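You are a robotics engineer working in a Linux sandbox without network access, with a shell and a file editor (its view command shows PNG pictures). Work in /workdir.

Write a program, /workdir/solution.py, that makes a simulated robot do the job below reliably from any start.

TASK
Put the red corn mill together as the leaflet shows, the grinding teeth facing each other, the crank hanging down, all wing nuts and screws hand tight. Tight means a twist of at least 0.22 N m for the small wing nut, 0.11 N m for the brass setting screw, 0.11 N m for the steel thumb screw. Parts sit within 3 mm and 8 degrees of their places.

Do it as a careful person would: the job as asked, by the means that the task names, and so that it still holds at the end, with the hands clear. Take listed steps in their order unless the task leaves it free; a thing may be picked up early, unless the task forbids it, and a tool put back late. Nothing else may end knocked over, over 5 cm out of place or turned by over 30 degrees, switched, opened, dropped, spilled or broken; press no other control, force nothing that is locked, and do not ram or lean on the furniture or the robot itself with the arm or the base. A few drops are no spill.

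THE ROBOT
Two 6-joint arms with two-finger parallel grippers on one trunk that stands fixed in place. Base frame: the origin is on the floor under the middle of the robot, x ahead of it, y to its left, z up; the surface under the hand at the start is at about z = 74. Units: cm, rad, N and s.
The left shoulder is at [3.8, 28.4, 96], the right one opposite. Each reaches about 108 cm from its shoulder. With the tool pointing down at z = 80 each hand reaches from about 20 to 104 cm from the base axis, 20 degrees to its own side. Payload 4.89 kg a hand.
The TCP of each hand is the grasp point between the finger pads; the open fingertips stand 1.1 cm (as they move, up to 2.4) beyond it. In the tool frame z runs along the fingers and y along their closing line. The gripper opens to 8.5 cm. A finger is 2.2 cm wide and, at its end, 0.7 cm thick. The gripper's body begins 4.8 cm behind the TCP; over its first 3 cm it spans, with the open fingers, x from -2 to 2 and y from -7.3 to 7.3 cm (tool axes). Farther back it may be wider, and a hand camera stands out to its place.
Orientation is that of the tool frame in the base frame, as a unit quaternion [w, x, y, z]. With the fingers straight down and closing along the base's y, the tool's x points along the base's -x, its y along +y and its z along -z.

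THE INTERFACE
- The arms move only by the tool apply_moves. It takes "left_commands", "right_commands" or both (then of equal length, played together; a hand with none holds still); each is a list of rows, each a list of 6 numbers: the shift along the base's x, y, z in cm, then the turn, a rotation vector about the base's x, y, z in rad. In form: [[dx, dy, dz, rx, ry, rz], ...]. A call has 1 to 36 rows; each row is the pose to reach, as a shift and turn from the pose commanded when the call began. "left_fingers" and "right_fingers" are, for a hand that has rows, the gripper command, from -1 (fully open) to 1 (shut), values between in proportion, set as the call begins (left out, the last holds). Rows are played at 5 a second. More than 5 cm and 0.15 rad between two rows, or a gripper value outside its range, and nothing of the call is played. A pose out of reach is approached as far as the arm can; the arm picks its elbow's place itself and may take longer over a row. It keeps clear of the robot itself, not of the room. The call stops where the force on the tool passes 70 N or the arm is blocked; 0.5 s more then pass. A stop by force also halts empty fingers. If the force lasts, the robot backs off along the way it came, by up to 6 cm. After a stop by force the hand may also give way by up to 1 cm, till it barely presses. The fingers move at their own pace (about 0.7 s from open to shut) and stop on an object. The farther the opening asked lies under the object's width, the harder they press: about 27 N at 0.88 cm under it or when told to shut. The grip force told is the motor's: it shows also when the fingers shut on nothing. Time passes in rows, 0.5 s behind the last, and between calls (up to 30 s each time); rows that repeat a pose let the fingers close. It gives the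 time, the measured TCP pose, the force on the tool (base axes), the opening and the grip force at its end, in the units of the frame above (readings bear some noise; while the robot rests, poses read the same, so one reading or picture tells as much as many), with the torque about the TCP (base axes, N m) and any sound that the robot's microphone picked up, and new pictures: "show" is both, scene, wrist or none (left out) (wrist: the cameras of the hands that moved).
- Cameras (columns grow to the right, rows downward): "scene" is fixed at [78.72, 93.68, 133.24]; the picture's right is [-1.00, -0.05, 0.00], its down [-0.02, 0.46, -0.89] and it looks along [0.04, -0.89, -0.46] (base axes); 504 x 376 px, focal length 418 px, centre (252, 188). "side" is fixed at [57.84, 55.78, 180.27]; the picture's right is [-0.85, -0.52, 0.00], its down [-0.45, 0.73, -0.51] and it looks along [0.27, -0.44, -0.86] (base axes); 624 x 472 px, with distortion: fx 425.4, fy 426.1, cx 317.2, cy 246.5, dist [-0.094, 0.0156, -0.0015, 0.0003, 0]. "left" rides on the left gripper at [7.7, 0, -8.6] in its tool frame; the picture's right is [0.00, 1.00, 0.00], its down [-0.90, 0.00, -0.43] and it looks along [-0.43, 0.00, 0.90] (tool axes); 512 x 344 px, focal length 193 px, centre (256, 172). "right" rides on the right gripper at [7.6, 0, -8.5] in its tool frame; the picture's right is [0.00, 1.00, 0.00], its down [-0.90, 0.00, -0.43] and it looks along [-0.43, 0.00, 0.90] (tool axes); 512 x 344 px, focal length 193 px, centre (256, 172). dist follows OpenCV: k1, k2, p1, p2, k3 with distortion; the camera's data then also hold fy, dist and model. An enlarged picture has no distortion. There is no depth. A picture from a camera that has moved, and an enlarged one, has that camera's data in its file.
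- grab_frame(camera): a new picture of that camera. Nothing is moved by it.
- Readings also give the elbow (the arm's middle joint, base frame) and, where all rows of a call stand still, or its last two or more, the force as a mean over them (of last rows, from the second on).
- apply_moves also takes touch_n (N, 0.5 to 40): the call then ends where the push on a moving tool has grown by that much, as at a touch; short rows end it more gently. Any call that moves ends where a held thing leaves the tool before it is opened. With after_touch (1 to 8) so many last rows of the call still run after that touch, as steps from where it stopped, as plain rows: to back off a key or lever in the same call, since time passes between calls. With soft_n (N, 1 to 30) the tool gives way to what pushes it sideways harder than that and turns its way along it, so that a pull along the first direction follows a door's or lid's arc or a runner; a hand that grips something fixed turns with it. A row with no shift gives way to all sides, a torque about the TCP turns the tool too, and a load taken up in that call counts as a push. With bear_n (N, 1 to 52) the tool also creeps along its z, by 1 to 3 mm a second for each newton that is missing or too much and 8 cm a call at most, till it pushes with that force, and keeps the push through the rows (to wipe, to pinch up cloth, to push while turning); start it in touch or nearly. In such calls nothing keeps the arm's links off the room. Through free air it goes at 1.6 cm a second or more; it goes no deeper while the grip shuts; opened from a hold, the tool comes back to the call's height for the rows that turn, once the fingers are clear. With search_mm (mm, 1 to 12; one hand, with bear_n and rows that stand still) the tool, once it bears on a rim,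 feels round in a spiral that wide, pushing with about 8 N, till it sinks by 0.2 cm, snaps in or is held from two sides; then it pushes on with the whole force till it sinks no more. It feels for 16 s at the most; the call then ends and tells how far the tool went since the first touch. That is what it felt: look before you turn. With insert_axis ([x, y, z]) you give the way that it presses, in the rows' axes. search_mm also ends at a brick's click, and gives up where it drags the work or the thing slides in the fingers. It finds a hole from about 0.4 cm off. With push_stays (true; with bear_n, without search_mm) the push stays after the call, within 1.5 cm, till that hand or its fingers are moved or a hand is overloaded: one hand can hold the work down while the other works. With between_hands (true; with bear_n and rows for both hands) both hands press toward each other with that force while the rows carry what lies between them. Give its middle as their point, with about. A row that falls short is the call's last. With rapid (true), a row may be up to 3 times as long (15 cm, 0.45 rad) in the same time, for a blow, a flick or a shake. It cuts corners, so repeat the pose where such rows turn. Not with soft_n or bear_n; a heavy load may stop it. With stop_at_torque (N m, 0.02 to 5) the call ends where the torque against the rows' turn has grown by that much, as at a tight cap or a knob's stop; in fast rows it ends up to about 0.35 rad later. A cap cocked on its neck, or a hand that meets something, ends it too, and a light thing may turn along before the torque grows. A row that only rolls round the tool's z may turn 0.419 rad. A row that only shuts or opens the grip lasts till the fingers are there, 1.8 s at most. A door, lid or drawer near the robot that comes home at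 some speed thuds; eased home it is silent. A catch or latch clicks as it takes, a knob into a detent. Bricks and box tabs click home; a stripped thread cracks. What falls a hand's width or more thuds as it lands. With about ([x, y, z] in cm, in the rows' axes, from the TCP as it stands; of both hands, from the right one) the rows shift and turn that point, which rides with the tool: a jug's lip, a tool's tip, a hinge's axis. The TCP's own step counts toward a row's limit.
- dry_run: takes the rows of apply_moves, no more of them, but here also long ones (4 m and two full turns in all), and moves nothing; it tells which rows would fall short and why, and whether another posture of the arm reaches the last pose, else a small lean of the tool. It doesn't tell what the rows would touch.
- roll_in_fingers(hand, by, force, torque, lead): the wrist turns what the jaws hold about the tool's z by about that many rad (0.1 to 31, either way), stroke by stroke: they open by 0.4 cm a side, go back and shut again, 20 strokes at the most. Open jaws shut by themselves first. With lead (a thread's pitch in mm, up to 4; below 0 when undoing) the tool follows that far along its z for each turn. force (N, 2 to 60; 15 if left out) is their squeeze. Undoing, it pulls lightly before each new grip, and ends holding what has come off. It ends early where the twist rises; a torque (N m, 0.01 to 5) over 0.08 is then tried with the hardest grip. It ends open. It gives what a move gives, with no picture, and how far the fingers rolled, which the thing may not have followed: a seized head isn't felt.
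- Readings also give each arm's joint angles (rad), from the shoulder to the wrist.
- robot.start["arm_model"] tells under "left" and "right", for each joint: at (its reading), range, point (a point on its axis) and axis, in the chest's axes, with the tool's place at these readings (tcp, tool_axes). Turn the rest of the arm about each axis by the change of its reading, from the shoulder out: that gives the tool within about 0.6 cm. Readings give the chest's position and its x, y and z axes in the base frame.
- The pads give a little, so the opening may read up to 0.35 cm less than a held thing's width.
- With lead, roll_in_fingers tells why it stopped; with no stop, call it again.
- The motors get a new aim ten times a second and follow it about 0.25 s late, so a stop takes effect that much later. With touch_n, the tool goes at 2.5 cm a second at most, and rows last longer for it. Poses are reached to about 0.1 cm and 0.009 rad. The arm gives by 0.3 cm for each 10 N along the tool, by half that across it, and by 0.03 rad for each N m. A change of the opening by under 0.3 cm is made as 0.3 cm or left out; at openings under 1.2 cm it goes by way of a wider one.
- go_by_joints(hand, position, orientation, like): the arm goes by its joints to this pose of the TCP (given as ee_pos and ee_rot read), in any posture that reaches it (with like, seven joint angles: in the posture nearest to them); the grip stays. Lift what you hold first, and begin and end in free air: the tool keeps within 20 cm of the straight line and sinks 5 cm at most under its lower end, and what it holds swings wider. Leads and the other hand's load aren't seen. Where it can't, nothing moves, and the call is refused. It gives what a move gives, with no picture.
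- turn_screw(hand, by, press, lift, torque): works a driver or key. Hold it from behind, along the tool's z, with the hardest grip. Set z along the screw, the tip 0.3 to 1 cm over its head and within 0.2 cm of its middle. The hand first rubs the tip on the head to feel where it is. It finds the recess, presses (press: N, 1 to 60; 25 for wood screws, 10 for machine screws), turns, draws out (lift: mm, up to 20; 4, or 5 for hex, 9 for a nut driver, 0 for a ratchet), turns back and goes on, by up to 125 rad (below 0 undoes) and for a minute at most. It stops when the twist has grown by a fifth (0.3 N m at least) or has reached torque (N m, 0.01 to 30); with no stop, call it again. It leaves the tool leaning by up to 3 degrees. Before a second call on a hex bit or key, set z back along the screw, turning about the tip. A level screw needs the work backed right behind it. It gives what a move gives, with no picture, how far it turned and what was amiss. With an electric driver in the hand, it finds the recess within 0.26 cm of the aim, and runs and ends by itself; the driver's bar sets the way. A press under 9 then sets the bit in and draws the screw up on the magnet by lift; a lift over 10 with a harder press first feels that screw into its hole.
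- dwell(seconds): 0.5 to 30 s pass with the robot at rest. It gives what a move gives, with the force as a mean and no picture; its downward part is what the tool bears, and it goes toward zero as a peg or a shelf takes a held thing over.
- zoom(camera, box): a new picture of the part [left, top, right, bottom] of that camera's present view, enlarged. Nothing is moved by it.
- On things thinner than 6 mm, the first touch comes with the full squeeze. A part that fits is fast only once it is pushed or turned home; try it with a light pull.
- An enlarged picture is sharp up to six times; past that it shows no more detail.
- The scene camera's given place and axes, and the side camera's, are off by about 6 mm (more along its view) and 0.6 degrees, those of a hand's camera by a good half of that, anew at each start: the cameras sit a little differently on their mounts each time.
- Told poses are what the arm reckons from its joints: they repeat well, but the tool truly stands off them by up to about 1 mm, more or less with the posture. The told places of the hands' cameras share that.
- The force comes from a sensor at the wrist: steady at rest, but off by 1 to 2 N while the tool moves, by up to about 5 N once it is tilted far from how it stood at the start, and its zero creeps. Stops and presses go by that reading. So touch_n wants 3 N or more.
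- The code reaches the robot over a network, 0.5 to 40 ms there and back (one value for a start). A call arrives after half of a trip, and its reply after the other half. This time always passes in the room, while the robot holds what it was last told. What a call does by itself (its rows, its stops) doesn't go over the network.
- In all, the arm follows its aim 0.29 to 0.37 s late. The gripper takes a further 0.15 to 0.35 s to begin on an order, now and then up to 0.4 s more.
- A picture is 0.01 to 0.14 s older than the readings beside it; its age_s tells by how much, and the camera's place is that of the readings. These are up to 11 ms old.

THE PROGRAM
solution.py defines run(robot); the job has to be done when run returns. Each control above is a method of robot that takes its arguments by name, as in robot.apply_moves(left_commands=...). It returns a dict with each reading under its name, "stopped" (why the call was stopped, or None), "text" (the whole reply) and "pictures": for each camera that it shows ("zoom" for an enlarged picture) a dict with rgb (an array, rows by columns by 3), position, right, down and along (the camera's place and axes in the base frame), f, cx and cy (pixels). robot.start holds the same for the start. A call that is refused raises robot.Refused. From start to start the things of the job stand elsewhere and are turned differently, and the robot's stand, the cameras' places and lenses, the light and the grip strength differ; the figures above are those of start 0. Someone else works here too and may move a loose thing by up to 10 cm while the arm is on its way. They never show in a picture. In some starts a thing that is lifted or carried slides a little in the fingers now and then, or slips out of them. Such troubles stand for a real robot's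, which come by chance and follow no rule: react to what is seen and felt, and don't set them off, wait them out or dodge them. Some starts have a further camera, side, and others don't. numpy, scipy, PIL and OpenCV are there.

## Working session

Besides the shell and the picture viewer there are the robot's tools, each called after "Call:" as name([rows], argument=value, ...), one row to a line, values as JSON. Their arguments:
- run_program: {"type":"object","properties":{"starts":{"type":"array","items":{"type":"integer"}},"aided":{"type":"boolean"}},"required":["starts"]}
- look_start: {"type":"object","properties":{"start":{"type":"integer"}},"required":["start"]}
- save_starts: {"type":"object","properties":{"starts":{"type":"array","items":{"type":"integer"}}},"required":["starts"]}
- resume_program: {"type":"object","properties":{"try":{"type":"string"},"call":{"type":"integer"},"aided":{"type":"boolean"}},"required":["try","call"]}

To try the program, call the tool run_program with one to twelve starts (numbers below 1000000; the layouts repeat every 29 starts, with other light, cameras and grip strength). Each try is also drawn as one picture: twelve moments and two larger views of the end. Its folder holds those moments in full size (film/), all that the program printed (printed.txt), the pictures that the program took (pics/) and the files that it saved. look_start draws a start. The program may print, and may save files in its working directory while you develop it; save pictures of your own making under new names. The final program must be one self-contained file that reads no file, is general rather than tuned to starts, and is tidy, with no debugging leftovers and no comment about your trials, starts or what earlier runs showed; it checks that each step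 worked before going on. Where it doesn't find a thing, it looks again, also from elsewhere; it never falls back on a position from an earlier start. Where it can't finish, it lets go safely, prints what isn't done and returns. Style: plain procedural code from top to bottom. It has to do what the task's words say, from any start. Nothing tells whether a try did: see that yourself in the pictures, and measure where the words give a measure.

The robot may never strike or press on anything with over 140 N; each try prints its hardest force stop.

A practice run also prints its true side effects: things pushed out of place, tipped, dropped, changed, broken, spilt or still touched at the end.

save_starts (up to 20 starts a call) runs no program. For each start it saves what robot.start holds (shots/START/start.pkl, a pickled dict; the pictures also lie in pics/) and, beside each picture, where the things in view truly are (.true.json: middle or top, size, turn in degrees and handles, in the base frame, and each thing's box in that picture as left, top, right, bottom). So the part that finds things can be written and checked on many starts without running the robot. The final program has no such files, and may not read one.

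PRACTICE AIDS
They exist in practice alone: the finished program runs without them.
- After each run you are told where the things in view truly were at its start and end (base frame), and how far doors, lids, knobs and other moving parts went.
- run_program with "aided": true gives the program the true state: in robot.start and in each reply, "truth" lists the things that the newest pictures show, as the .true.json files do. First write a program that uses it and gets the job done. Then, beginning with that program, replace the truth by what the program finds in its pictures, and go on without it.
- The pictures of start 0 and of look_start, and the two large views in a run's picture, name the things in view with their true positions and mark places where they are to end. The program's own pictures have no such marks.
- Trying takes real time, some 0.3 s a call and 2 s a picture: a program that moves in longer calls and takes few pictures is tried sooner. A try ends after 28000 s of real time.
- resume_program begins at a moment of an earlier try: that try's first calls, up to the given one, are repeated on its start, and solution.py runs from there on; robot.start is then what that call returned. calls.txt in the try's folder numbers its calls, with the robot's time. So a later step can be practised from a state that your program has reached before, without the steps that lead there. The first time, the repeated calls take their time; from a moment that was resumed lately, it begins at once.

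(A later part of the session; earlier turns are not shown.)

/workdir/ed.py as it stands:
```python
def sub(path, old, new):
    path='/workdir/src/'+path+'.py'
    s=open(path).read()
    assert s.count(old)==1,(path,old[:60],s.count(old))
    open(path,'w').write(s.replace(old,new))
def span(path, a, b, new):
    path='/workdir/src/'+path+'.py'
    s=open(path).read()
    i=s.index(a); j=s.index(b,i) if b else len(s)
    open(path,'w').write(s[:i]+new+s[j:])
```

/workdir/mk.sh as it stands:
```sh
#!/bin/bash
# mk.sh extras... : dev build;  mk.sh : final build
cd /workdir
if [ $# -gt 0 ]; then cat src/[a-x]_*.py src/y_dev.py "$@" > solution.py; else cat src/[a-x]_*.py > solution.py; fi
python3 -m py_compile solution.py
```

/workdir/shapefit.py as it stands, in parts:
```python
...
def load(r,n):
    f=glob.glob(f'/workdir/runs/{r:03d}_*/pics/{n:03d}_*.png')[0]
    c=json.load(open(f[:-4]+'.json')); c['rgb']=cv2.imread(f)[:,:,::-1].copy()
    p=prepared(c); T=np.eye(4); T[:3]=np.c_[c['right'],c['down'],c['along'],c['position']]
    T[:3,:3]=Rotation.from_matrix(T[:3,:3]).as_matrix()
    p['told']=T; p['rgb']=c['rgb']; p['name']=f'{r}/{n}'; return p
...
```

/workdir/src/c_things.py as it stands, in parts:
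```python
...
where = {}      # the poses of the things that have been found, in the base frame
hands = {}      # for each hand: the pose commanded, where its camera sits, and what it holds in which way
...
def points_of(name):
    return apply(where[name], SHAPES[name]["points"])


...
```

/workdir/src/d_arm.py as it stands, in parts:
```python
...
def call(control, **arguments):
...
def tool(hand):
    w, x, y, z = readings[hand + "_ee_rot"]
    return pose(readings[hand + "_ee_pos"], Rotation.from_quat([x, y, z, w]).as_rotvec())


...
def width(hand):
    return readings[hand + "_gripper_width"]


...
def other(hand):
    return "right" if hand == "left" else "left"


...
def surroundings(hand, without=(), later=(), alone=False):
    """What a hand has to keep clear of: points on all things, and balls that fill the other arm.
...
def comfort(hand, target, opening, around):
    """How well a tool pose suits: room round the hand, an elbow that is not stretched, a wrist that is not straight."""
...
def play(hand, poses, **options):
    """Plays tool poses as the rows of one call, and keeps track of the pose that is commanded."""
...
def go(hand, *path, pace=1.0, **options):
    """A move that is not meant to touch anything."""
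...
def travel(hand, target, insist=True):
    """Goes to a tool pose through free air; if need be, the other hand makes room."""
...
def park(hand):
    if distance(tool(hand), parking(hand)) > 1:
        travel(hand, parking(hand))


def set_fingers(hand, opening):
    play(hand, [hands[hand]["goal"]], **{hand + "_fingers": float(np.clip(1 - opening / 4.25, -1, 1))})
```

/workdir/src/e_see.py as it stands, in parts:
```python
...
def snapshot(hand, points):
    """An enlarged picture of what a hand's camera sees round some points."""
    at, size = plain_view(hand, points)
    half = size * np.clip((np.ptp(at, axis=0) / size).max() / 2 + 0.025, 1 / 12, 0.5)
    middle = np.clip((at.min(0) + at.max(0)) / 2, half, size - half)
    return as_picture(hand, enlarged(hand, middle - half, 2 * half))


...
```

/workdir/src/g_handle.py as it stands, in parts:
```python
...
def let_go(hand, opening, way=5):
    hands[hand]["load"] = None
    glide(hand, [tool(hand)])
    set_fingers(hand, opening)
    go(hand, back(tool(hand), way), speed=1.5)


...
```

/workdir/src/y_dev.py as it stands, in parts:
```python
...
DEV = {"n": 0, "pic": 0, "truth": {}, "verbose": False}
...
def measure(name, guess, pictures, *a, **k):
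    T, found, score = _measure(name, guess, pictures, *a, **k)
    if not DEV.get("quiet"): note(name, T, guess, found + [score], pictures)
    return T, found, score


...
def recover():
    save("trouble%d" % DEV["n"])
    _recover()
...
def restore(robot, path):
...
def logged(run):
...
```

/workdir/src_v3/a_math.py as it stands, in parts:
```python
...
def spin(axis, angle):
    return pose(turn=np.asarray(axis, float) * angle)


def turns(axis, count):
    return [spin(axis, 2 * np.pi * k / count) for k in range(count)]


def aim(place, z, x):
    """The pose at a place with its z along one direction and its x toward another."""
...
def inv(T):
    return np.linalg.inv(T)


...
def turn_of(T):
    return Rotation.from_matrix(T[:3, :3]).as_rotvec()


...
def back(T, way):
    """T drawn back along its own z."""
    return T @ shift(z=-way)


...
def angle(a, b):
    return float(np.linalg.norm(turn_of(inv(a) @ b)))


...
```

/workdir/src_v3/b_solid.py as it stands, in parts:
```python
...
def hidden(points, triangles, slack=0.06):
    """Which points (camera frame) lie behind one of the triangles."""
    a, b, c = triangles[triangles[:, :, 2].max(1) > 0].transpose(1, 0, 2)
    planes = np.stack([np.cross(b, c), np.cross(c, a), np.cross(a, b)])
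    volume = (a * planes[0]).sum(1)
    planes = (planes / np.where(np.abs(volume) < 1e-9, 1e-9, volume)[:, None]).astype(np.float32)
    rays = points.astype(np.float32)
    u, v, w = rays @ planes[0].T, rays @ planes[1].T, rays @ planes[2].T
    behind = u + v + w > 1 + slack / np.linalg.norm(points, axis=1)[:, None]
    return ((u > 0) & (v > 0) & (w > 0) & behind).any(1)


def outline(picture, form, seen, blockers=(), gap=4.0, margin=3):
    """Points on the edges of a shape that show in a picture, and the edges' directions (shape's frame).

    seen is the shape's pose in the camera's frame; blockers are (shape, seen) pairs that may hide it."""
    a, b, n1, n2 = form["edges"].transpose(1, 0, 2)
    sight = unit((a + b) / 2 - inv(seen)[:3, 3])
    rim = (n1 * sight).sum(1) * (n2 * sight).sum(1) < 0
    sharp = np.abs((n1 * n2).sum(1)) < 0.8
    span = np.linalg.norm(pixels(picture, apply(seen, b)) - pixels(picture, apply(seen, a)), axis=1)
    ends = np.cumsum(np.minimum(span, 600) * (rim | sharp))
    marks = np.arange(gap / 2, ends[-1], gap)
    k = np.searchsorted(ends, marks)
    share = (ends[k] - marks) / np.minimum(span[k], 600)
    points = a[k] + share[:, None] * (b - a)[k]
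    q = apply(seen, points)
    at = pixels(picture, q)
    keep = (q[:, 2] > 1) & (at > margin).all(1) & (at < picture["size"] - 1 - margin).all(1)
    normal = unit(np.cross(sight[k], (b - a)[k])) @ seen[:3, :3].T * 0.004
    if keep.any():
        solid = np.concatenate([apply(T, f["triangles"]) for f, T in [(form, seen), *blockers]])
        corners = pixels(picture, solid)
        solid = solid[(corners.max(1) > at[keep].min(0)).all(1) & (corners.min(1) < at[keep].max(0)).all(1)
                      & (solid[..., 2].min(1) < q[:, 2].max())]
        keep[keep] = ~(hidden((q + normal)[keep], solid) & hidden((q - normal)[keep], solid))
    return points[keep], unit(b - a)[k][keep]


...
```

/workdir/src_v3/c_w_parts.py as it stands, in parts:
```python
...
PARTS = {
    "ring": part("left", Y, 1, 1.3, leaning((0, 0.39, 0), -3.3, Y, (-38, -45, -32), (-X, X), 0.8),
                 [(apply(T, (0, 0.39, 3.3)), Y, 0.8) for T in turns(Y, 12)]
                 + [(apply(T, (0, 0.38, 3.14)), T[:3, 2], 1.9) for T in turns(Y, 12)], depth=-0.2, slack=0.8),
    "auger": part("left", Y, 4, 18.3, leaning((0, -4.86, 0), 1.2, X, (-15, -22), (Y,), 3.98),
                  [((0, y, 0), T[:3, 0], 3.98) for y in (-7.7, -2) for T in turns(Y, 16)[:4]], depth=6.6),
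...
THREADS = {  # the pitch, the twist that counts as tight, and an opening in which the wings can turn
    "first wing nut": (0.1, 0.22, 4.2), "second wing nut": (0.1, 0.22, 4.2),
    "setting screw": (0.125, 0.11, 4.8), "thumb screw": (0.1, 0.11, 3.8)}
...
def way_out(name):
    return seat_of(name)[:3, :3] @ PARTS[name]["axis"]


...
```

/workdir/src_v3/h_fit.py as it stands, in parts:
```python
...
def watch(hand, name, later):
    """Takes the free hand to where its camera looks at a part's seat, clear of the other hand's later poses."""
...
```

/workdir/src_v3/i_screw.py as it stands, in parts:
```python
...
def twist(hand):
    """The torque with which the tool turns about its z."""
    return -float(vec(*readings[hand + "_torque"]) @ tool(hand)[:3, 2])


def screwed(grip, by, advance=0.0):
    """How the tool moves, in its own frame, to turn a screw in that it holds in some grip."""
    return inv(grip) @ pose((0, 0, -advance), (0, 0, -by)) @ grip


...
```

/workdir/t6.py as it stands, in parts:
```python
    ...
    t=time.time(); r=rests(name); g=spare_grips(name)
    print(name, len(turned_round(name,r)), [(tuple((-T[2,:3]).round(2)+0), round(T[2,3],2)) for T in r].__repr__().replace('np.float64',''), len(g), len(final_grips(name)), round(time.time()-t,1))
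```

Call:
run_program(starts=[15,2,16,17], aided=true)

```text
start 15: the program ran to its end; ended at 1688 s after 720 calls; force stops 0; side effects: none; picture: runs/034_start15/film.png
truly, at the start (base frame, cm): notched grinding ring middle [80.5, 34.9, 79.0], turned 90.0 degrees; feed auger middle [70.2, 27.4, 77.8], turned 0.0 degrees; hubbed grinding disc middle [80.5, 28.6, 79.1], turned 90.0 degrees; brass thrust thimble middle [68.9, -0.4, 75.8], turned -83.0 degrees; bridge yoke middle [84.0, 20.2, 76.1], turned 91.0 degrees; brass shaft collar middle [71.8, -5.7, 75.4], turned -80.0 degrees; mill crank middle [68.7, -30.5, 75.4], turned -89.0 degrees; arched plate guard middle [70.5, 5.0, 77.6], turned -90.0 degrees; funnel hopper middle [71.2, -47.6, 79.4], turned -109.0 degrees; wooden hopper cover middle [90.2, -38.4, 76.0], turned -51.0 degrees; small wing nut middle [87.1, 27.1, 75.9], turned -96.0 degrees; small wing nut middle [92.1, 32.9, 75.9], turned -91.0 degrees; brass setting screw middle [91.5, 24.2, 77.2], turned -90.0 degrees; steel thumb screw middle [70.5, -14.5, 77.2], turned -90.0 degrees
truly, at the end (base frame, cm): notched grinding ring middle [85.5, -0.1, 90.4], turned 0.0 degrees; feed auger middle [85.5, -6.6, 90.4], turned 167.0 degrees; hubbed grinding disc middle [85.6, 1.4, 90.4], turned 168.0 degrees; brass thrust thimble middle [85.5, 3.3, 90.4], turned 0.0 degrees; bridge yoke middle [85.5, 5.0, 90.4], turned -159.0 degrees; brass shaft collar middle [85.5, -13.8, 90.4], turned 180.0 degrees; mill crank middle [85.3, -18.6, 84.7], turned -93.0 degrees; arched plate guard middle [85.5, -0.5, 95.1], turned -90.0 degrees; funnel hopper middle [85.4, -6.0, 99.3], turned -8.0 degrees; wooden hopper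 cover middle [85.4, -5.9, 105.9], turned -141.0 degrees; small wing nut middle [91.1, 6.2, 90.5], turned 180.0 degrees; small wing nut middle [79.9, 6.2, 90.5], turned 180.0 degrees; brass setting screw middle [85.5, 6.1, 90.4], turned 180.0 degrees; steel thumb screw middle [85.4, -15.6, 93.1], turned 140.0 degrees
the mill is put together

start 2: the program ran to its end; ended at 1722 s after 720 calls; force stops 0; side effects: none; picture: runs/034_start2/film.png
truly, at the start (base frame, cm): notched grinding ring middle [80.5, 34.9, 79.0], turned 90.0 degrees; feed auger middle [70.2, 27.4, 77.8], turned 0.0 degrees; hubbed grinding disc middle [80.5, 28.6, 79.1], turned 90.0 degrees; brass thrust thimble middle [76.9, -7.1, 75.8], turned -107.0 degrees; bridge yoke middle [80.7, 23.9, 76.1], turned 91.0 degrees; brass shaft collar middle [72.4, -0.8, 75.4], turned -110.0 degrees; mill crank middle [74.9, -25.2, 75.4], turned -92.0 degrees; arched plate guard middle [70.5, 5.0, 77.6], turned -90.0 degrees; funnel hopper middle [70.3, -44.4, 79.4], turned -107.0 degrees; wooden hopper cover middle [103.9, -32.5, 76.0], turned -106.0 degrees; small wing nut middle [87.6, 34.0, 75.9], turned -71.0 degrees; small wing nut middle [91.5, 30.2, 75.9], turned -90.0 degrees; brass setting screw middle [91.5, 24.2, 77.2], turned -90.0 degrees; steel thumb screw middle [70.5, -14.5, 77.2], turned -90.0 degrees
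truly, at the end (base frame, cm): notched grinding ring middle [85.5, -0.1, 90.4], turned 92.0 degrees; feed auger middle [85.5, -6.6, 90.4], turned 177.0 degrees; hubbed grinding disc middle [85.5, 1.4, 90.4], turned 177.0 degrees; brass thrust thimble middle [85.5, 3.3, 90.4], turned 0.0 degrees; bridge yoke middle [85.5, 5.0, 90.4], turned -132.0 degrees; brass shaft collar middle [85.5, -13.8, 90.4], turned 180.0 degrees; mill crank middle [85.4, -18.7, 84.7], turned -93.0 degrees; arched plate guard middle [85.5, -0.5, 95.1], turned -90.0 degrees; funnel hopper middle [85.5, -6.0, 99.3], turned -22.0 degrees; wooden hopper cover middle [85.5, -6.1, 105.9], turned -142.0 degrees; small wing nut middle [91.1, 6.2, 90.5], turned 180.0 degrees; small wing nut middle [79.9, 6.2, 90.5], turned 180.0 degrees; brass setting screw middle [85.5, 6.1, 90.4], turned 0.0 degrees; steel thumb screw middle [85.4, -15.6, 93.1], turned -40.0 degrees
the mill is put together

start 16: the program ran to its end; ended at 1692 s after 725 calls; force stops 0; side effects: none; picture: runs/034_start16/film.png
truly, at the start (base frame, cm): notched grinding ring middle [80.5, 34.9, 79.0], turned 90.0 degrees; feed auger middle [70.2, 27.4, 77.8], turned 0.0 degrees; hubbed grinding disc middle [80.5, 28.6, 79.1], turned 90.0 degrees; brass thrust thimble middle [75.2, -3.3, 75.8], turned -58.0 degrees; bridge yoke middle [84.0, 20.2, 76.1], turned 91.0 degrees; brass shaft collar middle [68.9, -3.5, 75.4], turned -85.0 degrees; mill crank middle [71.0, -27.4, 75.4], turned -73.0 degrees; arched plate guard middle [70.5, 5.0, 77.6], turned -90.0 degrees; funnel hopper middle [71.6, -45.3, 79.4], turned -110.0 degrees; wooden hopper cover middle [98.3, -38.3, 76.0], turned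 -70.0 degrees; small wing nut middle [87.9, 33.4, 75.9], turned -101.0 degrees; small wing nut middle [91.5, 30.2, 75.9], turned -90.0 degrees; brass setting screw middle [91.5, 24.2, 77.2], turned -90.0 degrees; steel thumb screw middle [70.5, -14.5, 77.2], turned -90.0 degrees
truly, at the end (base frame, cm): notched grinding ring middle [85.5, -0.1, 90.4], turned 0.0 degrees; feed auger middle [85.5, -6.5, 90.4], turned 5.0 degrees; hubbed grinding disc middle [85.6, 1.5, 90.4], turned 4.0 degrees; brass thrust thimble middle [85.5, 3.4, 90.4], turned 0.0 degrees; bridge yoke middle [85.5, 5.0, 90.4], turned -154.0 degrees; brass shaft collar middle [85.5, -13.8, 90.4], turned 180.0 degrees; mill crank middle [85.2, -18.6, 84.7], turned -93.0 degrees; arched plate guard middle [85.5, -0.5, 95.1], turned -90.0 degrees; funnel hopper middle [85.5, -6.0, 99.3], turned -46.0 degrees; wooden hopper cover middle [85.4, -6.0, 105.9], turned -14.0 degrees; small wing nut middle [79.9, 6.2, 90.5], turned 0.0 degrees; small wing nut middle [91.1, 6.2, 90.5], turned 180.0 degrees; brass setting screw middle [85.5, 6.1, 90.4], turned 180.0 degrees; steel thumb screw middle [85.5, -15.6, 93.1], turned 139.0 degrees
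the mill is put together

start 17: the program ran to its end; ended at 1900 s after 808 calls; force stops 0; side effects: none; picture: runs/034_start17/film.png
truly, at the start (base frame, cm): notched grinding ring middle [80.5, 34.9, 79.0], turned 90.0 degrees; feed auger middle [70.2, 27.4, 77.8], turned 0.0 degrees; hubbed grinding disc middle [80.5, 28.6, 79.1], turned 90.0 degrees; brass thrust thimble middle [78.6, -5.5, 75.8], turned -95.0 degrees; bridge yoke middle [81.9, 22.5, 76.1], turned 96.0 degrees; brass shaft collar middle [74.4, -11.7, 75.4], turned -95.0 degrees; mill crank middle [69.9, -25.0, 75.4], turned -103.0 degrees; arched plate guard middle [70.5, 5.0, 77.6], turned -90.0 degrees; funnel hopper middle [72.7, -46.8, 79.4], turned -115.0 degrees; wooden hopper cover middle [97.0, -26.2, 76.0], turned -118.0 degrees; small wing nut middle [87.8, 32.6, 75.9], turned -104.0 degrees; small wing nut middle [91.5, 30.2, 75.9], turned -90.0 degrees; brass setting screw middle [91.5, 24.2, 77.2], turned -90.0 degrees; steel thumb screw middle [70.5, -14.5, 77.2], turned -90.0 degrees
truly, at the end (base frame, cm): notched grinding ring middle [85.5, -0.1, 90.4], turned 94.0 degrees; feed auger middle [85.5, -6.6, 90.4], turned 104.0 degrees; hubbed grinding disc middle [85.5, 1.5, 90.4], turned 105.0 degrees; brass thrust thimble middle [85.5, 3.3, 90.4], turned 0.0 degrees; bridge yoke middle [85.5, 5.0, 90.4], turned -137.0 degrees; brass shaft collar middle [85.5, -13.8, 90.4], turned 180.0 degrees; mill crank middle [85.3, -18.5, 84.7], turned -92.0 degrees; arched plate guard middle [85.5, -0.5, 95.1], turned -90.0 degrees; funnel hopper middle [85.5, -6.0, 99.3], turned -23.0 degrees; wooden hopper cover middle [85.5, -5.9, 105.9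], turned -121.0 degrees; small wing nut middle [79.9, 6.2, 90.5], turned 0.0 degrees; small wing nut middle [91.1, 6.2, 90.5], turned 180.0 degrees; brass setting screw middle [85.5, 6.1, 90.4], turned 0.0 degrees; steel thumb screw middle [85.5, -15.5, 93.1], turned -38.0 degrees
setback: the collar is not where it was
the mill is put together
```

```bash
cd /workdir; for s in 15 2 16 17; do echo "## $s"; grep -E "felt|setback|rss|closest|suspects|slid|close (left|right).*tries (0|-)" runs/034_start$s/log.txt | grep -v "== before \(auger\|disc\|thimble\|yoke\|first\|second\|setting\|crank\|thumb\|guard\|hopper\)" | cut -c1-170; done
```

```text
## 15
  #84 closest ring 1.04 of 1 [80.6 34.7 78.9] [ 0.02 -0.03 -0.  ]
  #84 closest ring 1.18 of 115 [80.5 34.7 79. ] [-0.  0.  0.]
  #84 closest ring 1.20 of 1501 [80.5 34.7 79. ] [-0.   -0.01  0.  ]
== before ring at call 84 t=134.3 cpu=186 rss=603
  slid [-0.2  0.1  0.1] [ 0.01 -0.   -0.01]
  #145 close left auger w=1.6 of 1.6 tries 0 grip [0.  2.7 1.3] [ 1.87  1.87 -0.59] z [-0.02 -0.6  -0.8 ]
  felt [0.   0.25 0.26 0.3  0.31 0.32 0.43]
  slid [-0.1  0.1  0.1] [ 0.01 -0.   -0.  ]
  felt [0.   0.14 0.2  0.08 0.23 0.27 0.24 0.33 0.31 0.27 0.4  0.31 0.47]
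  felt [0.   0.07 0.11 0.11 0.13 0.11 0.19 0.19]
== before collar at call 509 t=1196.4 cpu=352 rss=1192
  felt [0.   0.   0.02 0.16 0.17 0.18]
== before cover at call 694 t=1629.7 cpu=429 rss=1296
## 2
  #85 closest ring 1.13 of 1 [80.5 34.5 79. ] [ 0.02 -0.03  0.01]
  #85 closest ring 1.28 of 115 [80.4 34.5 79. ] [0.   0.01 0.01]
== before ring at call 85 t=145.7 cpu=170 rss=601
  slid [-0.1  0.1  0.2] [ 0.01  0.01 -0.  ]
  #146 close left auger w=1.6 of 1.6 tries 0 grip [0.  2.7 1.3] [ 1.87  1.87 -0.59] z [-0.04 -0.6  -0.8 ]
  slid [-0.   0.   0.2] [ 0. -0.  0.]
  felt [0.   0.18 0.21 0.27 0.29 0.34 0.38]
  felt [0.   0.19 0.2  0.23 0.26 0.31 0.32 0.32]
  felt [0.   0.13 0.16 0.16 0.19]
== before collar at call 499 t=1200.6 cpu=331 rss=1223
  slid [-0.2 -0.  -0. ] [ 0.   -0.    0.01]
  felt [0.   0.01 0.   0.15 0.15 0.16 0.18]
  slid [ 0.3 -0.   0.1] [ 0.03 -0.02  0.  ]
== before cover at call 693 t=1662.0 cpu=415 rss=1311
## 16
  #84 closest ring 1.18 of 1 [80.5 34.5 79. ] [ 0.01  0.   -0.  ]
  #84 closest ring 1.30 of 115 [80.5 34.4 79.1] [ 0.   -0.   -0.01]
== before ring at call 84 t=134.3 cpu=169 rss=599
  slid [ 0.  -0.  -0.1] [ 0.01  0.01 -0.  ]
  #144 close left auger w=1.6 of 1.6 tries 0 grip [0.  2.7 1.3] [ 1.87  1.87 -0.59] z [-0.02 -0.59 -0.8 ]
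  slid [ 0.1 -0.1 -0.1] [-0.01  0.   -0.  ]
  felt [0.   0.22 0.25 0.3  0.31 0.31 0.36 0.45]
  felt [0.   0.21 0.26 0.31 0.27 0.38 0.36]
  felt [0.   0.11 0.13 0.16 0.16 0.18 0.2 ]
== before collar at call 503 t=1167.8 cpu=333 rss=1252
  slid [ 0.2  0.  -0.1] [ 0.01 -0.    0.  ]
  slid [ 0.  -0.  -0.2] [-0. -0.  0.]
  felt [0.   0.01 0.04 0.15 0.18 0.19]
== before cover at call 698 t=1627.1 cpu=414 rss=1325
## 17
  #84 closest ring 1.09 of 1 [80.5 34.6 79.1] [ 0.02 -0.   -0.  ]
  #84 closest ring 1.22 of 115 [80.5 34.5 79.1] [ 0.   -0.02 -0.  ]
== before ring at call 84 t=136.8 cpu=169 rss=602
  #140 close left auger w=1.61 of 1.6 tries 0 grip [0.  2.7 1.3] [ 1.87  1.87 -0.59] z [-0.04 -0.6  -0.8 ]
  felt [0.   0.21 0.23 0.3  0.32 0.34]
  felt [0.   0.17 0.33 0.36]
  felt [0.   0.1  0.12 0.15 0.14 0.17 0.2 ]
== before collar at call 489 t=1174.2 cpu=331 rss=1246
setback: the collar is not where it was
== before trouble496 at call 496 t=1199.0 cpu=336 rss=1246
  #501 closest collar 0.01 of 1 [ 74.8 -11.7  75.1] [-0.    0.01  0.01]
  #501 closest collar 0.64 of 115 [ 73.1 -15.1  75.7] [-1.34 -0.48 -0.24]
  #501 closest collar 0.75 of 1501 [ 71.8 -14.9  77.3] [-0.88  0.18 -2.61]
  #557 suspects collar ['[ 83.7 -13.7  75.4]', '[ 83.7 -13.7  75.4]', '[82.5 27.3 75.3]', '[79.7 27.3 75.3]', '[70.1 24.9 76.4]', '[70.3 24.9 75.3]']
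  #563 closest collar 1.26 of 1 [ 83.7 -13.7  76. ] [-3.02 -0.84 -0.01]
  #571 close right collar w=2.75 of 2.7239705453719125 tries -2 grip [-0.1  0.  -1.8] [ 0.99 -0.11  2.74] z [ 0.45  0.45 -0.77]
  #581 closest collar 0.36 of 1 [ 82.8 -30.3  75.5] [ 2.88 -0.39 -1.1 ]
  #581 closest collar 1.41 of 115 [ 82.2 -29.9  74.1] [0.01 0.   0.  ]
  slid [0.2 0.1 0. ] [-0.    0.01 -0.  ]
  slid [0.1 0.  0.1] [-0.01  0.01  0.01]
  felt [0.   0.   0.01 0.08 0.16 0.19]
  slid [-0.  -0.1 -0.2] [-0.01  0.01  0.  ]
  slid [0.2 0.1 0.1] [ 0.02 -0.   -0.  ]
== before cover at call 781 t=1835.4 cpu=541 rss=1327
```

View /workdir/runs/034_start17/film.png

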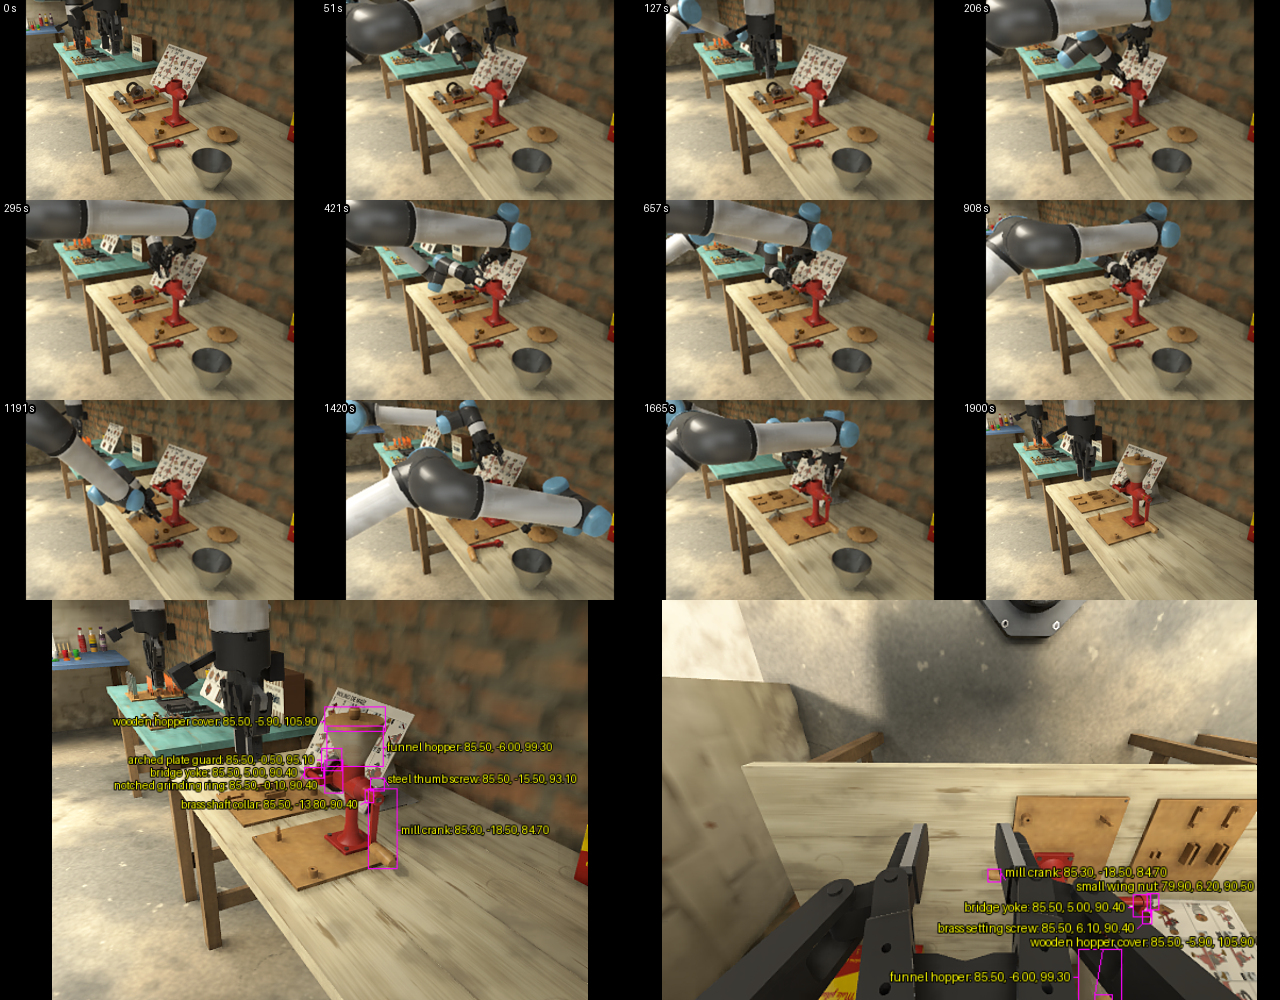

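```bash
cd /workdir; python3 - <<'E'
from ed import *
span('b_solid','''    rays = points.astype(np.float32)''','''def outline(''','''    behind = []
    for rays in np.array_split(points.astype(np.float32), len(points) // 50 + 1):
        u, v, w = rays @ planes[0].T, rays @ planes[1].T, rays @ planes[2].T
        beyond = u + v + w > 1 + slack / np.linalg.norm(rays, axis=1)[:, None]
        behind.append(((u > 0) & (v > 0) & (w > 0) & beyond).any(1))
    return np.concatenate(behind)


''')
E
python3 - <<'E'
import pickle
s=pickle.load(open('/workdir/runs/034_start16/state_cover.pkl','rb'))
for t in s['readings'].get('truth') or []: 
    if 'nut' in t['name'] or 'screw' in t['name']: print(t)
E
tail -3 runs/034_start16/calls.txt; grep -n "before cover" runs/034_start16/log.txt; sed -n 695,700p runs/034_start16/calls.txt
cat > x3.py <<'E'
def run(robot):
    restore(robot, "/workdir/runs/034_start16/state_cover.pkl")
    for name in THREADS:
        hand = PARTS[name]["hand"]; g, th = PARTS[name]["grips"][0]
        park(other(hand))
        try:
            watch(other(hand), name, [])
            around = surroundings(hand, [name], alone=True); out = way_out(name); opts = []
            for dip in (0, 0.03, 0.06):
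                for turn in turns(Z, 2):
                    U = where[name] @ turn
                    T = aim(U[:3, 3], out + dip * Z, U[:3, 0]) @ g
                    opts.append((min(comfort(hand, back(T, w), 2.5, around) for w in (0, 4)) - 3 * dip, T))
            sc, T = max(opts, key=lambda o: o[0]); print(name, "comfort", sc)
            set_fingers(hand, 2.5); travel(hand, back(T, 4)); go(hand, T, speed=0.5, touch_n=8)
            call("dwell", seconds=1); idle = twist(hand)
            set_fingers(hand, 0); call("dwell", seconds=1); print("  width", width(hand), "twist on closing", round(twist(hand) - idle, 3))
            T0 = tool(hand); log = []
            for k in range(14):
                play(hand, [hands[hand]["goal"] @ screwed(g, 0.02)] * 2); call("dwell", seconds=1)
                log.append((round(angle(T0, tool(hand)), 3), round(twist(hand) - idle, 2)))
                if log[-1][1] > 2 * THREADS[name][1]: break
            print("  ", log)
            let_go(hand, 2.5, 4); park(hand)
        except Setback as e:
            print("setback", e); recover()
run = logged(run)
E
./mk.sh x3.py
```

```text
{'name': 'small wing nut', 'centre': [79.9, 6.2, 90.5], 'size': [3.4, 1.6, 1.9], 'yaw': 0.0, 'tilt': 90, 'foot_top_z': [89.4, 91.6]}
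{'name': 'small wing nut', 'centre': [91.1, 6.2, 90.5], 'size': [3.4, 1.6, 1.9], 'yaw': 180.0, 'tilt': 90, 'foot_top_z': [89.2, 91.8]}
{'name': 'brass setting screw', 'centre': [85.5, 6.1, 90.4], 'size': [4.0, 1.5, 4.0], 'yaw': 180.0, 'tilt': 90, 'foot_top_z': [89.1, 91.7]}
{'name': 'steel thumb screw', 'centre': [85.5, -15.6, 93.1], 'size': [2.8, 1.3, 4.0], 'yaw': 139.0, 'tilt': 3, 'foot_top_z': [91.0, 95.1]}
723 1682.0 s zoom
724 1688.6 s apply_moves
725 1691.5 s apply_moves
251:== before cover at call 698 t=1627.1 cpu=414 rss=1325
695 1625.3 s apply_moves
696 1627.1 s apply_moves
697 1627.1 s zoom
698 1628.1 s zoom
699 1635.7 s apply_moves
700 1636.9 s apply_moves
```

Call:
resume_program(try="034_start16", call=698, aided=true)

```text
start 16: the program ran to its end; ended at 1807 s after 92 calls; force stops 0; side effects: none; picture: runs/035_start16/film.png
truly, at the start (base frame, cm): notched grinding ring middle [80.5, 34.9, 79.0], turned 90.0 degrees; feed auger middle [70.2, 27.4, 77.8], turned 0.0 degrees; hubbed grinding disc middle [80.5, 28.6, 79.1], turned 90.0 degrees; brass thrust thimble middle [75.2, -3.3, 75.8], turned -58.0 degrees; bridge yoke middle [84.0, 20.2, 76.1], turned 91.0 degrees; brass shaft collar middle [68.9, -3.5, 75.4], turned -85.0 degrees; mill crank middle [71.0, -27.4, 75.4], turned -73.0 degrees; arched plate guard middle [70.5, 5.0, 77.6], turned -90.0 degrees; funnel hopper middle [71.6, -45.3, 79.4], turned -110.0 degrees; wooden hopper cover middle [98.3, -38.3, 76.0], turned -70.0 degrees; small wing nut middle [87.9, 33.4, 75.9], turned -101.0 degrees; small wing nut middle [91.5, 30.2, 75.9], turned -90.0 degrees; brass setting screw middle [91.5, 24.2, 77.2], turned -90.0 degrees; steel thumb screw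 middle [70.5, -14.5, 77.2], turned -90.0 degrees
truly, at the end (base frame, cm): notched grinding ring middle [85.5, -0.1, 90.4], turned 0.0 degrees; feed auger middle [85.5, -6.5, 90.4], turned 5.0 degrees; hubbed grinding disc middle [85.6, 1.5, 90.4], turned 4.0 degrees; brass thrust thimble middle [85.5, 3.4, 90.4], turned 0.0 degrees; bridge yoke middle [85.5, 5.0, 90.4], turned -166.0 degrees; brass shaft collar middle [85.5, -13.8, 90.4], turned 180.0 degrees; mill crank middle [85.2, -18.6, 84.7], turned -93.0 degrees; arched plate guard middle [85.5, -0.5, 95.1], turned -90.0 degrees; funnel hopper middle [85.5, -6.0, 99.3], turned -46.0 degrees; wooden hopper cover middle [98.3, -38.3, 76.0], turned -70.0 degrees; small wing nut middle [79.9, 6.2, 90.5], turned 0.0 degrees; small wing nut middle [91.1, 6.2, 90.5], turned 180.0 degrees; brass setting screw middle [85.5, 6.1, 90.4], turned -180.0 degrees; steel thumb screw middle [85.5, -15.6, 93.1], turned 139.0 degrees
setback the left hand finds no place to look from
```

```bash
cd /workdir; cat runs/035_start16/log.txt | cut -c1-400
```

```text
first wing nut comfort 3.925745869940574
  width 0.43 twist on closing -0.052
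   [(0.013, 0.19), (0.031, 0.24), (0.05, 0.21), (0.07, 0.25), (0.091, 0.32), (0.11, 0.26), (0.13, 0.28), (0.146, 0.29), (0.171, 0.38), (0.189, 0.3), (0.207, 0.33), (0.226, 0.41), (0.248, 0.46)]
second wing nut comfort 3.531605297186858
  width 0.43 twist on closing 0.009
   [(0.01, 0.18), (0.026, 0.33), (0.052, 0.39), (0.067, 0.36), (0.088, 0.35), (0.105, 0.47)]
setting screw comfort 3.841759840590411
  width 0.59 twist on closing -0.039
   [(0.011, 0.16), (0.033, 0.18), (0.052, 0.18), (0.073, 0.18), (0.095, 0.18), (0.105, 0.36)]
setback the left hand finds no place to look from
== before trouble789 at call 789 t=1804.3 cpu=8 rss=305
```

```bash
cd /workdir; cat > x3.py <<'E'
def run(robot):
    restore(robot, "/workdir/runs/034_start16/state_cover.pkl")
    DEV["quiet"] = True
    for name in ("first wing nut", "setting screw", "second wing nut", "thumb screw"):
        hand = PARTS[name]["hand"]; g, th = PARTS[name]["grips"][0]
        park(other(hand))
        try:
            around = surroundings(hand, [name], alone=True); out = way_out(name); opts = []
            for dip in (0, 0.03, 0.06):
                for turn in turns(Z, 2):
                    U = where[name] @ turn
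                    T = aim(U[:3, 3], out + dip * Z, U[:3, 0]) @ g
                    opts.append((min(comfort(hand, back(T, w), 2.5, around) for w in (0, 4)) - 3 * dip, T))
            sc, T = max(opts, key=lambda o: o[0]); print(name, "comfort", sc)
            set_fingers(hand, 2.5); travel(hand, back(T, 4))
            V = where[name]
            def seen():
                p = snapshot(hand, points_of(name))
                U, f, s = measure(name, where[name], [p], (0.1, 0.1, 0.1, 0.01, 0.01, 0.1))
                where[name] = U
                return -turn_of(inv(V) @ U)[2]
            a0 = seen(); print("  wings", round(a0, 3), round(seen(), 3))
            tight = THREADS[name][1]
            for limit in (1.0, 1.45, 1.45, 2.0):
                a = seen(); T1 = T @ screwed(g, a)
                go(hand, back(T1, 4)); go(hand, T1, speed=0.5, touch_n=8)
                def tw(n=4): return np.mean([(call("dwell", seconds=0.5), twist(hand))[1] for _ in range(n)])
                idle = tw(6)
                set_fingers(hand, 0); print("  width", width(hand), "closing", round(tw() - idle, 3))
                T0 = tool(hand); log = []
                for k in range(14):
                    play(hand, [hands[hand]["goal"] @ screwed(g, 0.02)] * 2); first = twist(hand) - idle
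                    log.append((round(angle(T0, tool(hand)), 3), round(first, 2), round(float(tw() - idle), 2), width(hand)))
                    if log[-1][2] > limit * tight: break
                print("  ", log)
                let_go(hand, 2.5, 4); go(hand, back(T, 4))
                print("  wings turned by", round(seen() - a, 3))
            park(hand)
        except Setback as e:
            print("setback", e); recover()
run = logged(run)
E
./mk.sh x3.py
```

```text
(no output)
```

Call:
resume_program(try="034_start16", call=698, aided=true)

```text
start 16: the program ran to its end; ended at 2181 s after 494 calls; force stops 0; side effects: none; picture: runs/036_start16/film.png
truly, at the start (base frame, cm): notched grinding ring middle [80.5, 34.9, 79.0], turned 90.0 degrees; feed auger middle [70.2, 27.4, 77.8], turned 0.0 degrees; hubbed grinding disc middle [80.5, 28.6, 79.1], turned 90.0 degrees; brass thrust thimble middle [75.2, -3.3, 75.8], turned -58.0 degrees; bridge yoke middle [84.0, 20.2, 76.1], turned 91.0 degrees; brass shaft collar middle [68.9, -3.5, 75.4], turned -85.0 degrees; mill crank middle [71.0, -27.4, 75.4], turned -73.0 degrees; arched plate guard middle [70.5, 5.0, 77.6], turned -90.0 degrees; funnel hopper middle [71.6, -45.3, 79.4], turned -110.0 degrees; wooden hopper cover middle [98.3, -38.3, 76.0], turned -70.0 degrees; small wing nut middle [87.9, 33.4, 75.9], turned -101.0 degrees; small wing nut middle [91.5, 30.2, 75.9], turned -90.0 degrees; brass setting screw middle [91.5, 24.2, 77.2], turned -90.0 degrees; steel thumb screw middle [70.5, -14.5, 77.2], turned -90.0 degrees
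truly, at the end (base frame, cm): notched grinding ring middle [85.5, -0.1, 90.4], turned 0.0 degrees; feed auger middle [85.5, -6.5, 90.4], turned 4.0 degrees; hubbed grinding disc middle [85.6, 1.5, 90.4], turned 4.0 degrees; brass thrust thimble middle [85.5, 3.4, 90.4], turned 0.0 degrees; bridge yoke middle [85.5, 5.0, 90.4], turned -167.0 degrees; brass shaft collar middle [85.5, -13.8, 90.4], turned 180.0 degrees; mill crank middle [85.2, -18.6, 84.7], turned -93.0 degrees; arched plate guard middle [85.5, -0.5, 95.1], turned -90.0 degrees; funnel hopper middle [85.5, -5.9, 99.3], turned -37.0 degrees; wooden hopper cover middle [98.3, -38.3, 76.0], turned -70.0 degrees; small wing nut middle [79.9, 6.2, 90.5], turned 0.0 degrees; small wing nut middle [91.1, 6.2, 90.5], turned 180.0 degrees; brass setting screw middle [85.5, 6.1, 90.4], turned -180.0 degrees; steel thumb screw middle [85.5, -15.6, 93.1], turned 139.0 degrees
setback the right hand did not get there (stopped in row 9 (right hand): the force on the tool changed by as much as was asked; the commanded pose now
```

```bash
cd /workdir; cat runs/036_start16/log.txt | sed 's/np.float64//g' | cut -c1-500
```

```text
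first wing nut comfort 3.925745869940574
  wings -0.001 -0.001
  width 0.43 closing -0.03
   [(0.01, (0.21), 0.15, 0.43), (0.03, (0.26), 0.21, 0.43), (0.044, (0.3), 0.22, 0.43), (0.068, (0.26), 0.21, 0.43), (0.087, (0.3), 0.25, 0.43)]
  wings turned by 0.078
  width 0.43 closing -0.063
   [(0.013, (0.14), 0.17, 0.43), (0.029, (0.3), 0.24, 0.43), (0.046, (0.32), 0.27, 0.49), (0.066, (0.39), 0.29, 0.49), (0.086, (0.43), 0.3, 0.49), (0.104, (0.42), 0.32, 0.49)]
  wings turned by 0.091
  width 0.43 closing -0.063
   [(0.015, (0.22), 0.18, 0.43), (0.029, (0.4), 0.29, 0.49), (0.044, (0.45), 0.32, 0.49)]
  wings turned by 0.03
  width 0.43 closing -0.074
   [(0.012, (0.18), 0.14, 0.43), (0.03, (0.41), 0.32, 0.49), (0.046, (0.39), 0.34, 0.49), (0.061, (0.42), 0.38, 0.49), (0.081, (0.45), 0.39, 0.49), (0.108, (0.48), 0.45, 0.49)]
  wings turned by 0.085
setting screw comfort 3.841759840590411
  wings 0.001 0.0
  width 0.59 closing -0.076
   [(0.009, (0.17), 0.15, 0.59)]
  wings turned by 0.001
  width 0.56 closing -0.043
   [(0.011, (0.16), 0.15, 0.59), (0.033, (0.17), 0.16, 0.59)]
  wings turned by 0.023
  width 0.59 closing -0.073
   [(0.013, (0.2), 0.18, 0.59)]
  wings turned by 0.003
  width 0.59 closing -0.043
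   [(0.008, (0.17), 0.17, 0.59), (0.027, (0.18), 0.18, 0.59), (0.047, (0.19), 0.19, 0.59), (0.072, (0.25), 0.25, 0.59)]
  wings turned by 0.06
second wing nut comfort 3.531605297186858
  wings -0.006 -0.007
  width 0.43 closing -0.073
   [(0.013, (0.16), 0.16, 0.49), (0.027, (0.36), 0.28, 0.49)]
  wings turned by 0.016
  width 0.43 closing -0.03
   [(0.012, (0.17), 0.17, 0.49), (0.027, (0.36), 0.29, 0.49), (0.044, (0.43), 0.32, 0.49)]
  wings turned by 0.033
  width 0.43 closing -0.077
   [(0.012, (0.19), 0.18, 0.49), (0.026, (0.42), 0.31, 0.49), (0.043, (0.41), 0.34, 0.49)]
  wings turned by 0.033
  width 0.43 closing 0.003
   [(0.01, (0.17), 0.21, 0.49), (0.027, (0.42), 0.31, 0.49), (0.044, (0.44), 0.39, 0.49), (0.064, (0.5), 0.44, 0.49), (0.084, (0.51), 0.41, 0.49), (0.103, (0.49), 0.44, 0.49), (0.126, (0.53), 0.49, 0.49)]
  wings turned by 0.109
thumb screw comfort -7.5384874077693045
  wings 0.001 -0.001
  width 0.56 closing -0.01
   [(0.015, (0.14), 0.13, 0.56)]
  wings turned by 0.002
setback the right hand did not get there (stopped in row 9 (right hand): the force on the tool changed by as much as was asked; the commanded pose now lies on the row's line, as far along as the tool got)
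== before trouble1190 at call 1190 t=2175.6 cpu=9 rss=320
```

```bash
cd /workdir; cat > x3.py <<'E'
def run(robot):
    restore(robot, "/workdir/runs/034_start16/state_cover.pkl")
    DEV["quiet"] = True
    for name in ("setting screw", "first wing nut", "second wing nut"):
        hand = PARTS[name]["hand"]; g, th = PARTS[name]["grips"][0]
        park(other(hand))
        try:
            around = surroundings(hand, [name], alone=True); out = way_out(name); opts = []
            for dip in (0, 0.03, 0.06):
                for turn in turns(Z, 2):
                    U = where[name] @ turn
                    T = aim(U[:3, 3], out + dip * Z, U[:3, 0]) @ g
                    opts.append((min(comfort(hand, back(T @ screwed(g, a), w), 2.5, around) for w in (0, 4) for a in (0, 0.8)) - 3 * dip, T))
            sc, T = max(opts, key=lambda o: o[0]); print(name, "comfort", sc)
            set_fingers(hand, 2.5); travel(hand, back(T, 4))
            V = where[name]
            def seen():
                p = snapshot(hand, points_of(name))
                U, f, s = measure(name, where[name], [p], (0.1, 0.1, 0.1, 0.01, 0.01, 0.25))
                where[name] = U
                return -turn_of(inv(V) @ U)[2]
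            def tw(n=3): return np.mean([(call("dwell", seconds=0.5), twist(hand))[1] for _ in range(n)])
            for rnd in range(3):
                a = seen(); T1 = T @ screwed(g, a)
                go(hand, back(T1, 4)); go(hand, T1, speed=0.5, touch_n=8)
                idles = [(call("dwell", seconds=0.5), twist(hand))[1] for _ in range(8)]; idle = np.mean(idles); print("  idle", np.round(idles, 2))
                set_fingers(hand, 0); print("  width", width(hand), "closing", round(tw() - idle, 3))
                T0 = tool(hand); log = []
                for k in range(8):
                    play(hand, [hands[hand]["goal"] @ screwed(g, 0.035)] * 2); first = twist(hand) - idle
                    log.append(f"{angle(T0, tool(hand)):.3f}:{first:.2f}/{tw() - idle:.2f}/w{width(hand)}")
                print("  ", *log)
                print("   decay", np.round([(call("dwell", seconds=s), twist(hand) - idle)[1] for s in (1, 1, 2, 2, 5, 5, 10, 10)], 2))
                where[name] = V @ spin(Z, -a - 0.2)
                let_go(hand, 2.5, 4)
                print("  wings turned by", round(seen() - a, 3))
            park(hand)
        except Setback as e:
            print("setback", e); recover()
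run = logged(run)
E
./mk.sh x3.py
```

```text
(no output)
```

Call:
resume_program(try="034_start16", call=698, aided=true)

```text
start 16: the program ran to its end; ended at 2511 s after 542 calls; force stops 0; side effects: none; picture: runs/037_start16/film.png
truly, at the start (base frame, cm): notched grinding ring middle [80.5, 34.9, 79.0], turned 90.0 degrees; feed auger middle [70.2, 27.4, 77.8], turned 0.0 degrees; hubbed grinding disc middle [80.5, 28.6, 79.1], turned 90.0 degrees; brass thrust thimble middle [75.2, -3.3, 75.8], turned -58.0 degrees; bridge yoke middle [84.0, 20.2, 76.1], turned 91.0 degrees; brass shaft collar middle [68.9, -3.5, 75.4], turned -85.0 degrees; mill crank middle [71.0, -27.4, 75.4], turned -73.0 degrees; arched plate guard middle [70.5, 5.0, 77.6], turned -90.0 degrees; funnel hopper middle [71.6, -45.3, 79.4], turned -110.0 degrees; wooden hopper cover middle [98.3, -38.3, 76.0], turned -70.0 degrees; small wing nut middle [87.9, 33.4, 75.9], turned -101.0 degrees; small wing nut middle [91.5, 30.2, 75.9], turned -90.0 degrees; brass setting screw middle [91.5, 24.2, 77.2], turned -90.0 degrees; steel thumb screw middle [70.5, -14.5, 77.2], turned -90.0 degrees
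truly, at the end (base frame, cm): notched grinding ring middle [85.5, -0.1, 90.4], turned 0.0 degrees; hubbed grinding disc middle [85.6, 1.5, 90.4], turned 4.0 degrees; brass thrust thimble middle [85.5, 3.4, 90.4], turned 0.0 degrees; bridge yoke middle [85.5, 5.0, 90.4], turned -173.0 degrees; brass shaft collar middle [85.5, -13.8, 90.4], turned 180.0 degrees; mill crank middle [85.2, -18.6, 84.7], turned -93.0 degrees; arched plate guard middle [85.5, -0.5, 95.1], turned -90.0 degrees; funnel hopper middle [85.5, -6.0, 99.3], turned -46.0 degrees; wooden hopper cover middle [98.3, -38.3, 76.0], turned -70.0 degrees; small wing nut middle [79.9, 6.2, 90.5], turned 0.0 degrees; small wing nut middle [91.1, 6.2, 90.5], turned 180.0 degrees; brass setting screw middle [85.5, 6.1, 90.4], turned 180.0 degrees; steel thumb screw middle [85.5, -15.6, 93.1], turned 139.0 degrees
```

```bash
cd /workdir; cat runs/037_start16/log.txt | sed 's/np.float64//g' | cut -c1-400
```

```text
setting screw comfort 3.841759840590411
  idle [-0.13 -0.12 -0.13 -0.12 -0.13 -0.12 -0.12 -0.13]
  width 0.59 closing -0.05
   0.029:0.18/0.17/w0.59 0.064:0.20/0.19/w0.59 0.102:0.19/0.19/w0.59 0.122:0.57/0.56/w0.65 0.155:0.61/0.61/w0.72 0.189:0.65/0.62/w0.79 0.221:0.68/0.66/w0.88 0.260:0.66/0.64/w0.95
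   decay [0.63 0.63 0.62 0.62 0.62 0.62 0.62 0.62]
  wings turned by 0.088
  idle [-0.12 -0.12 -0.12 -0.11 -0.12 -0.12 -0.12 -0.12]
  width 0.59 closing -0.052
   0.023:0.40/0.37/w0.59 0.046:0.60/0.58/w0.68 0.085:0.62/0.60/w0.76 0.116:0.65/0.63/w0.85 0.148:0.66/0.64/w0.88 0.189:0.67/0.66/w1.01 0.221:0.73/0.71/w1.08 0.257:0.71/0.70/w1.15
   decay [0.69 0.68 0.67 0.67 0.67 0.67 0.67 0.66]
  wings turned by -0.0
  idle [-0.12 -0.11 -0.11 -0.12 -0.12 -0.11 -0.11 -0.11]
  width 0.59 closing -0.028
   0.019:0.40/0.38/w0.59 0.049:0.61/0.60/w0.68 0.081:0.60/0.61/w0.76 0.117:0.63/0.62/w0.85 0.150:0.67/0.65/w0.92 0.185:0.66/0.64/w1.01 0.220:0.71/0.69/w1.08 0.253:0.73/0.71/w1.15
   decay [0.69 0.68 0.67 0.67 0.65 0.66 0.65 0.65]
  wings turned by 0.0
first wing nut comfort 3.8716777001872433
  idle [-0.12 -0.12 -0.12 -0.13 -0.12 -0.12 -0.13 -0.12]
  width 0.43 closing -0.098
   0.030:0.24/0.21/w0.43 0.055:0.28/0.28/w0.43 0.096:0.30/0.23/w0.49 0.133:0.32/0.27/w0.49 0.163:0.36/0.31/w0.49 0.199:0.41/0.34/w0.49 0.234:0.43/0.37/w0.49 0.268:0.48/0.44/w0.49
   decay [0.37 0.32 0.21 0.17 0.17 0.14 0.11 0.14]
  wings turned by 0.264
  idle [-0.13 -0.13 -0.13 -0.12 -0.14 -0.14 -0.13 -0.14]
  width 0.43 closing -0.095
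   0.024:0.36/0.27/w0.49 0.053:0.50/0.47/w0.49 0.085:0.51/0.51/w0.52 0.121:0.52/0.51/w0.56 0.157:0.55/0.55/w0.59 0.197:0.59/0.59/w0.65 0.228:0.59/0.59/w0.68 0.264:0.60/0.61/w0.68
   decay [0.6  0.58 0.56 0.54 0.51 0.51 0.29 0.22]
  wings turned by 0.259
  idle [-0.14 -0.13 -0.13 -0.13 -0.13 -0.13 -0.13 -0.13]
  width 0.43 closing -0.071
   0.022:0.35/0.31/w0.49 0.052:0.47/0.49/w0.52 0.081:0.50/0.50/w0.52 0.117:0.52/0.51/w0.56 0.152:0.56/0.54/w0.59 0.188:0.56/0.59/w0.65 0.224:0.58/0.61/w0.68 0.259:0.63/0.61/w0.72
   decay [0.6  0.57 0.59 0.58 0.54 0.52 0.48 0.27]
  wings turned by 0.251
second wing nut comfort 3.4046965878356503
  idle [-0.11 -0.11 -0.12 -0.11 -0.11 -0.11 -0.11 -0.12]
  width 0.43 closing -0.065
   0.022:0.28/0.26/w0.49 0.056:0.36/0.33/w0.49 0.092:0.46/0.32/w0.49 0.124:0.45/0.41/w0.49 0.157:0.51/0.48/w0.52 0.191:0.52/0.50/w0.52 0.229:0.56/0.52/w0.56 0.257:0.52/0.53/w0.59
   decay [0.52 0.51 0.49 0.52 0.37 0.22 0.15 0.25]
  wings turned by 0.266
  idle [-0.11 -0.11 -0.11 -0.12 -0.11 -0.11 -0.11 -0.12]
  width 0.43 closing -0.037
   0.018:0.32/0.30/w0.49 0.048:0.52/0.50/w0.52 0.085:0.52/0.51/w0.56 0.116:0.54/0.52/w0.59 0.148:0.55/0.55/w0.59 0.185:0.59/0.58/w0.65 0.219:0.59/0.60/w0.68 0.258:0.60/0.58/w0.72
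   decay [0.58 0.59 0.59 0.54 0.52 0.5  0.38 0.25]
  wings turned by 0.26
  idle [-0.11 -0.11 -0.11 -0.11 -0.11 -0.11 -0.11 -0.11]
  width 0.43 closing -0.053
   0.025:0.40/0.35/w0.49 0.055:0.51/0.50/w0.52 0.087:0.53/0.50/w0.56 0.122:0.54/0.53/w0.59 0.159:0.57/0.57/w0.65 0.189:0.60/0.58/w0.68 0.225:0.58/0.58/w0.72 0.258:0.61/0.60/w0.76
   decay [0.59 0.59 0.59 0.57 0.54 0.53 0.52 0.35]
  wings turned by 0.25
```

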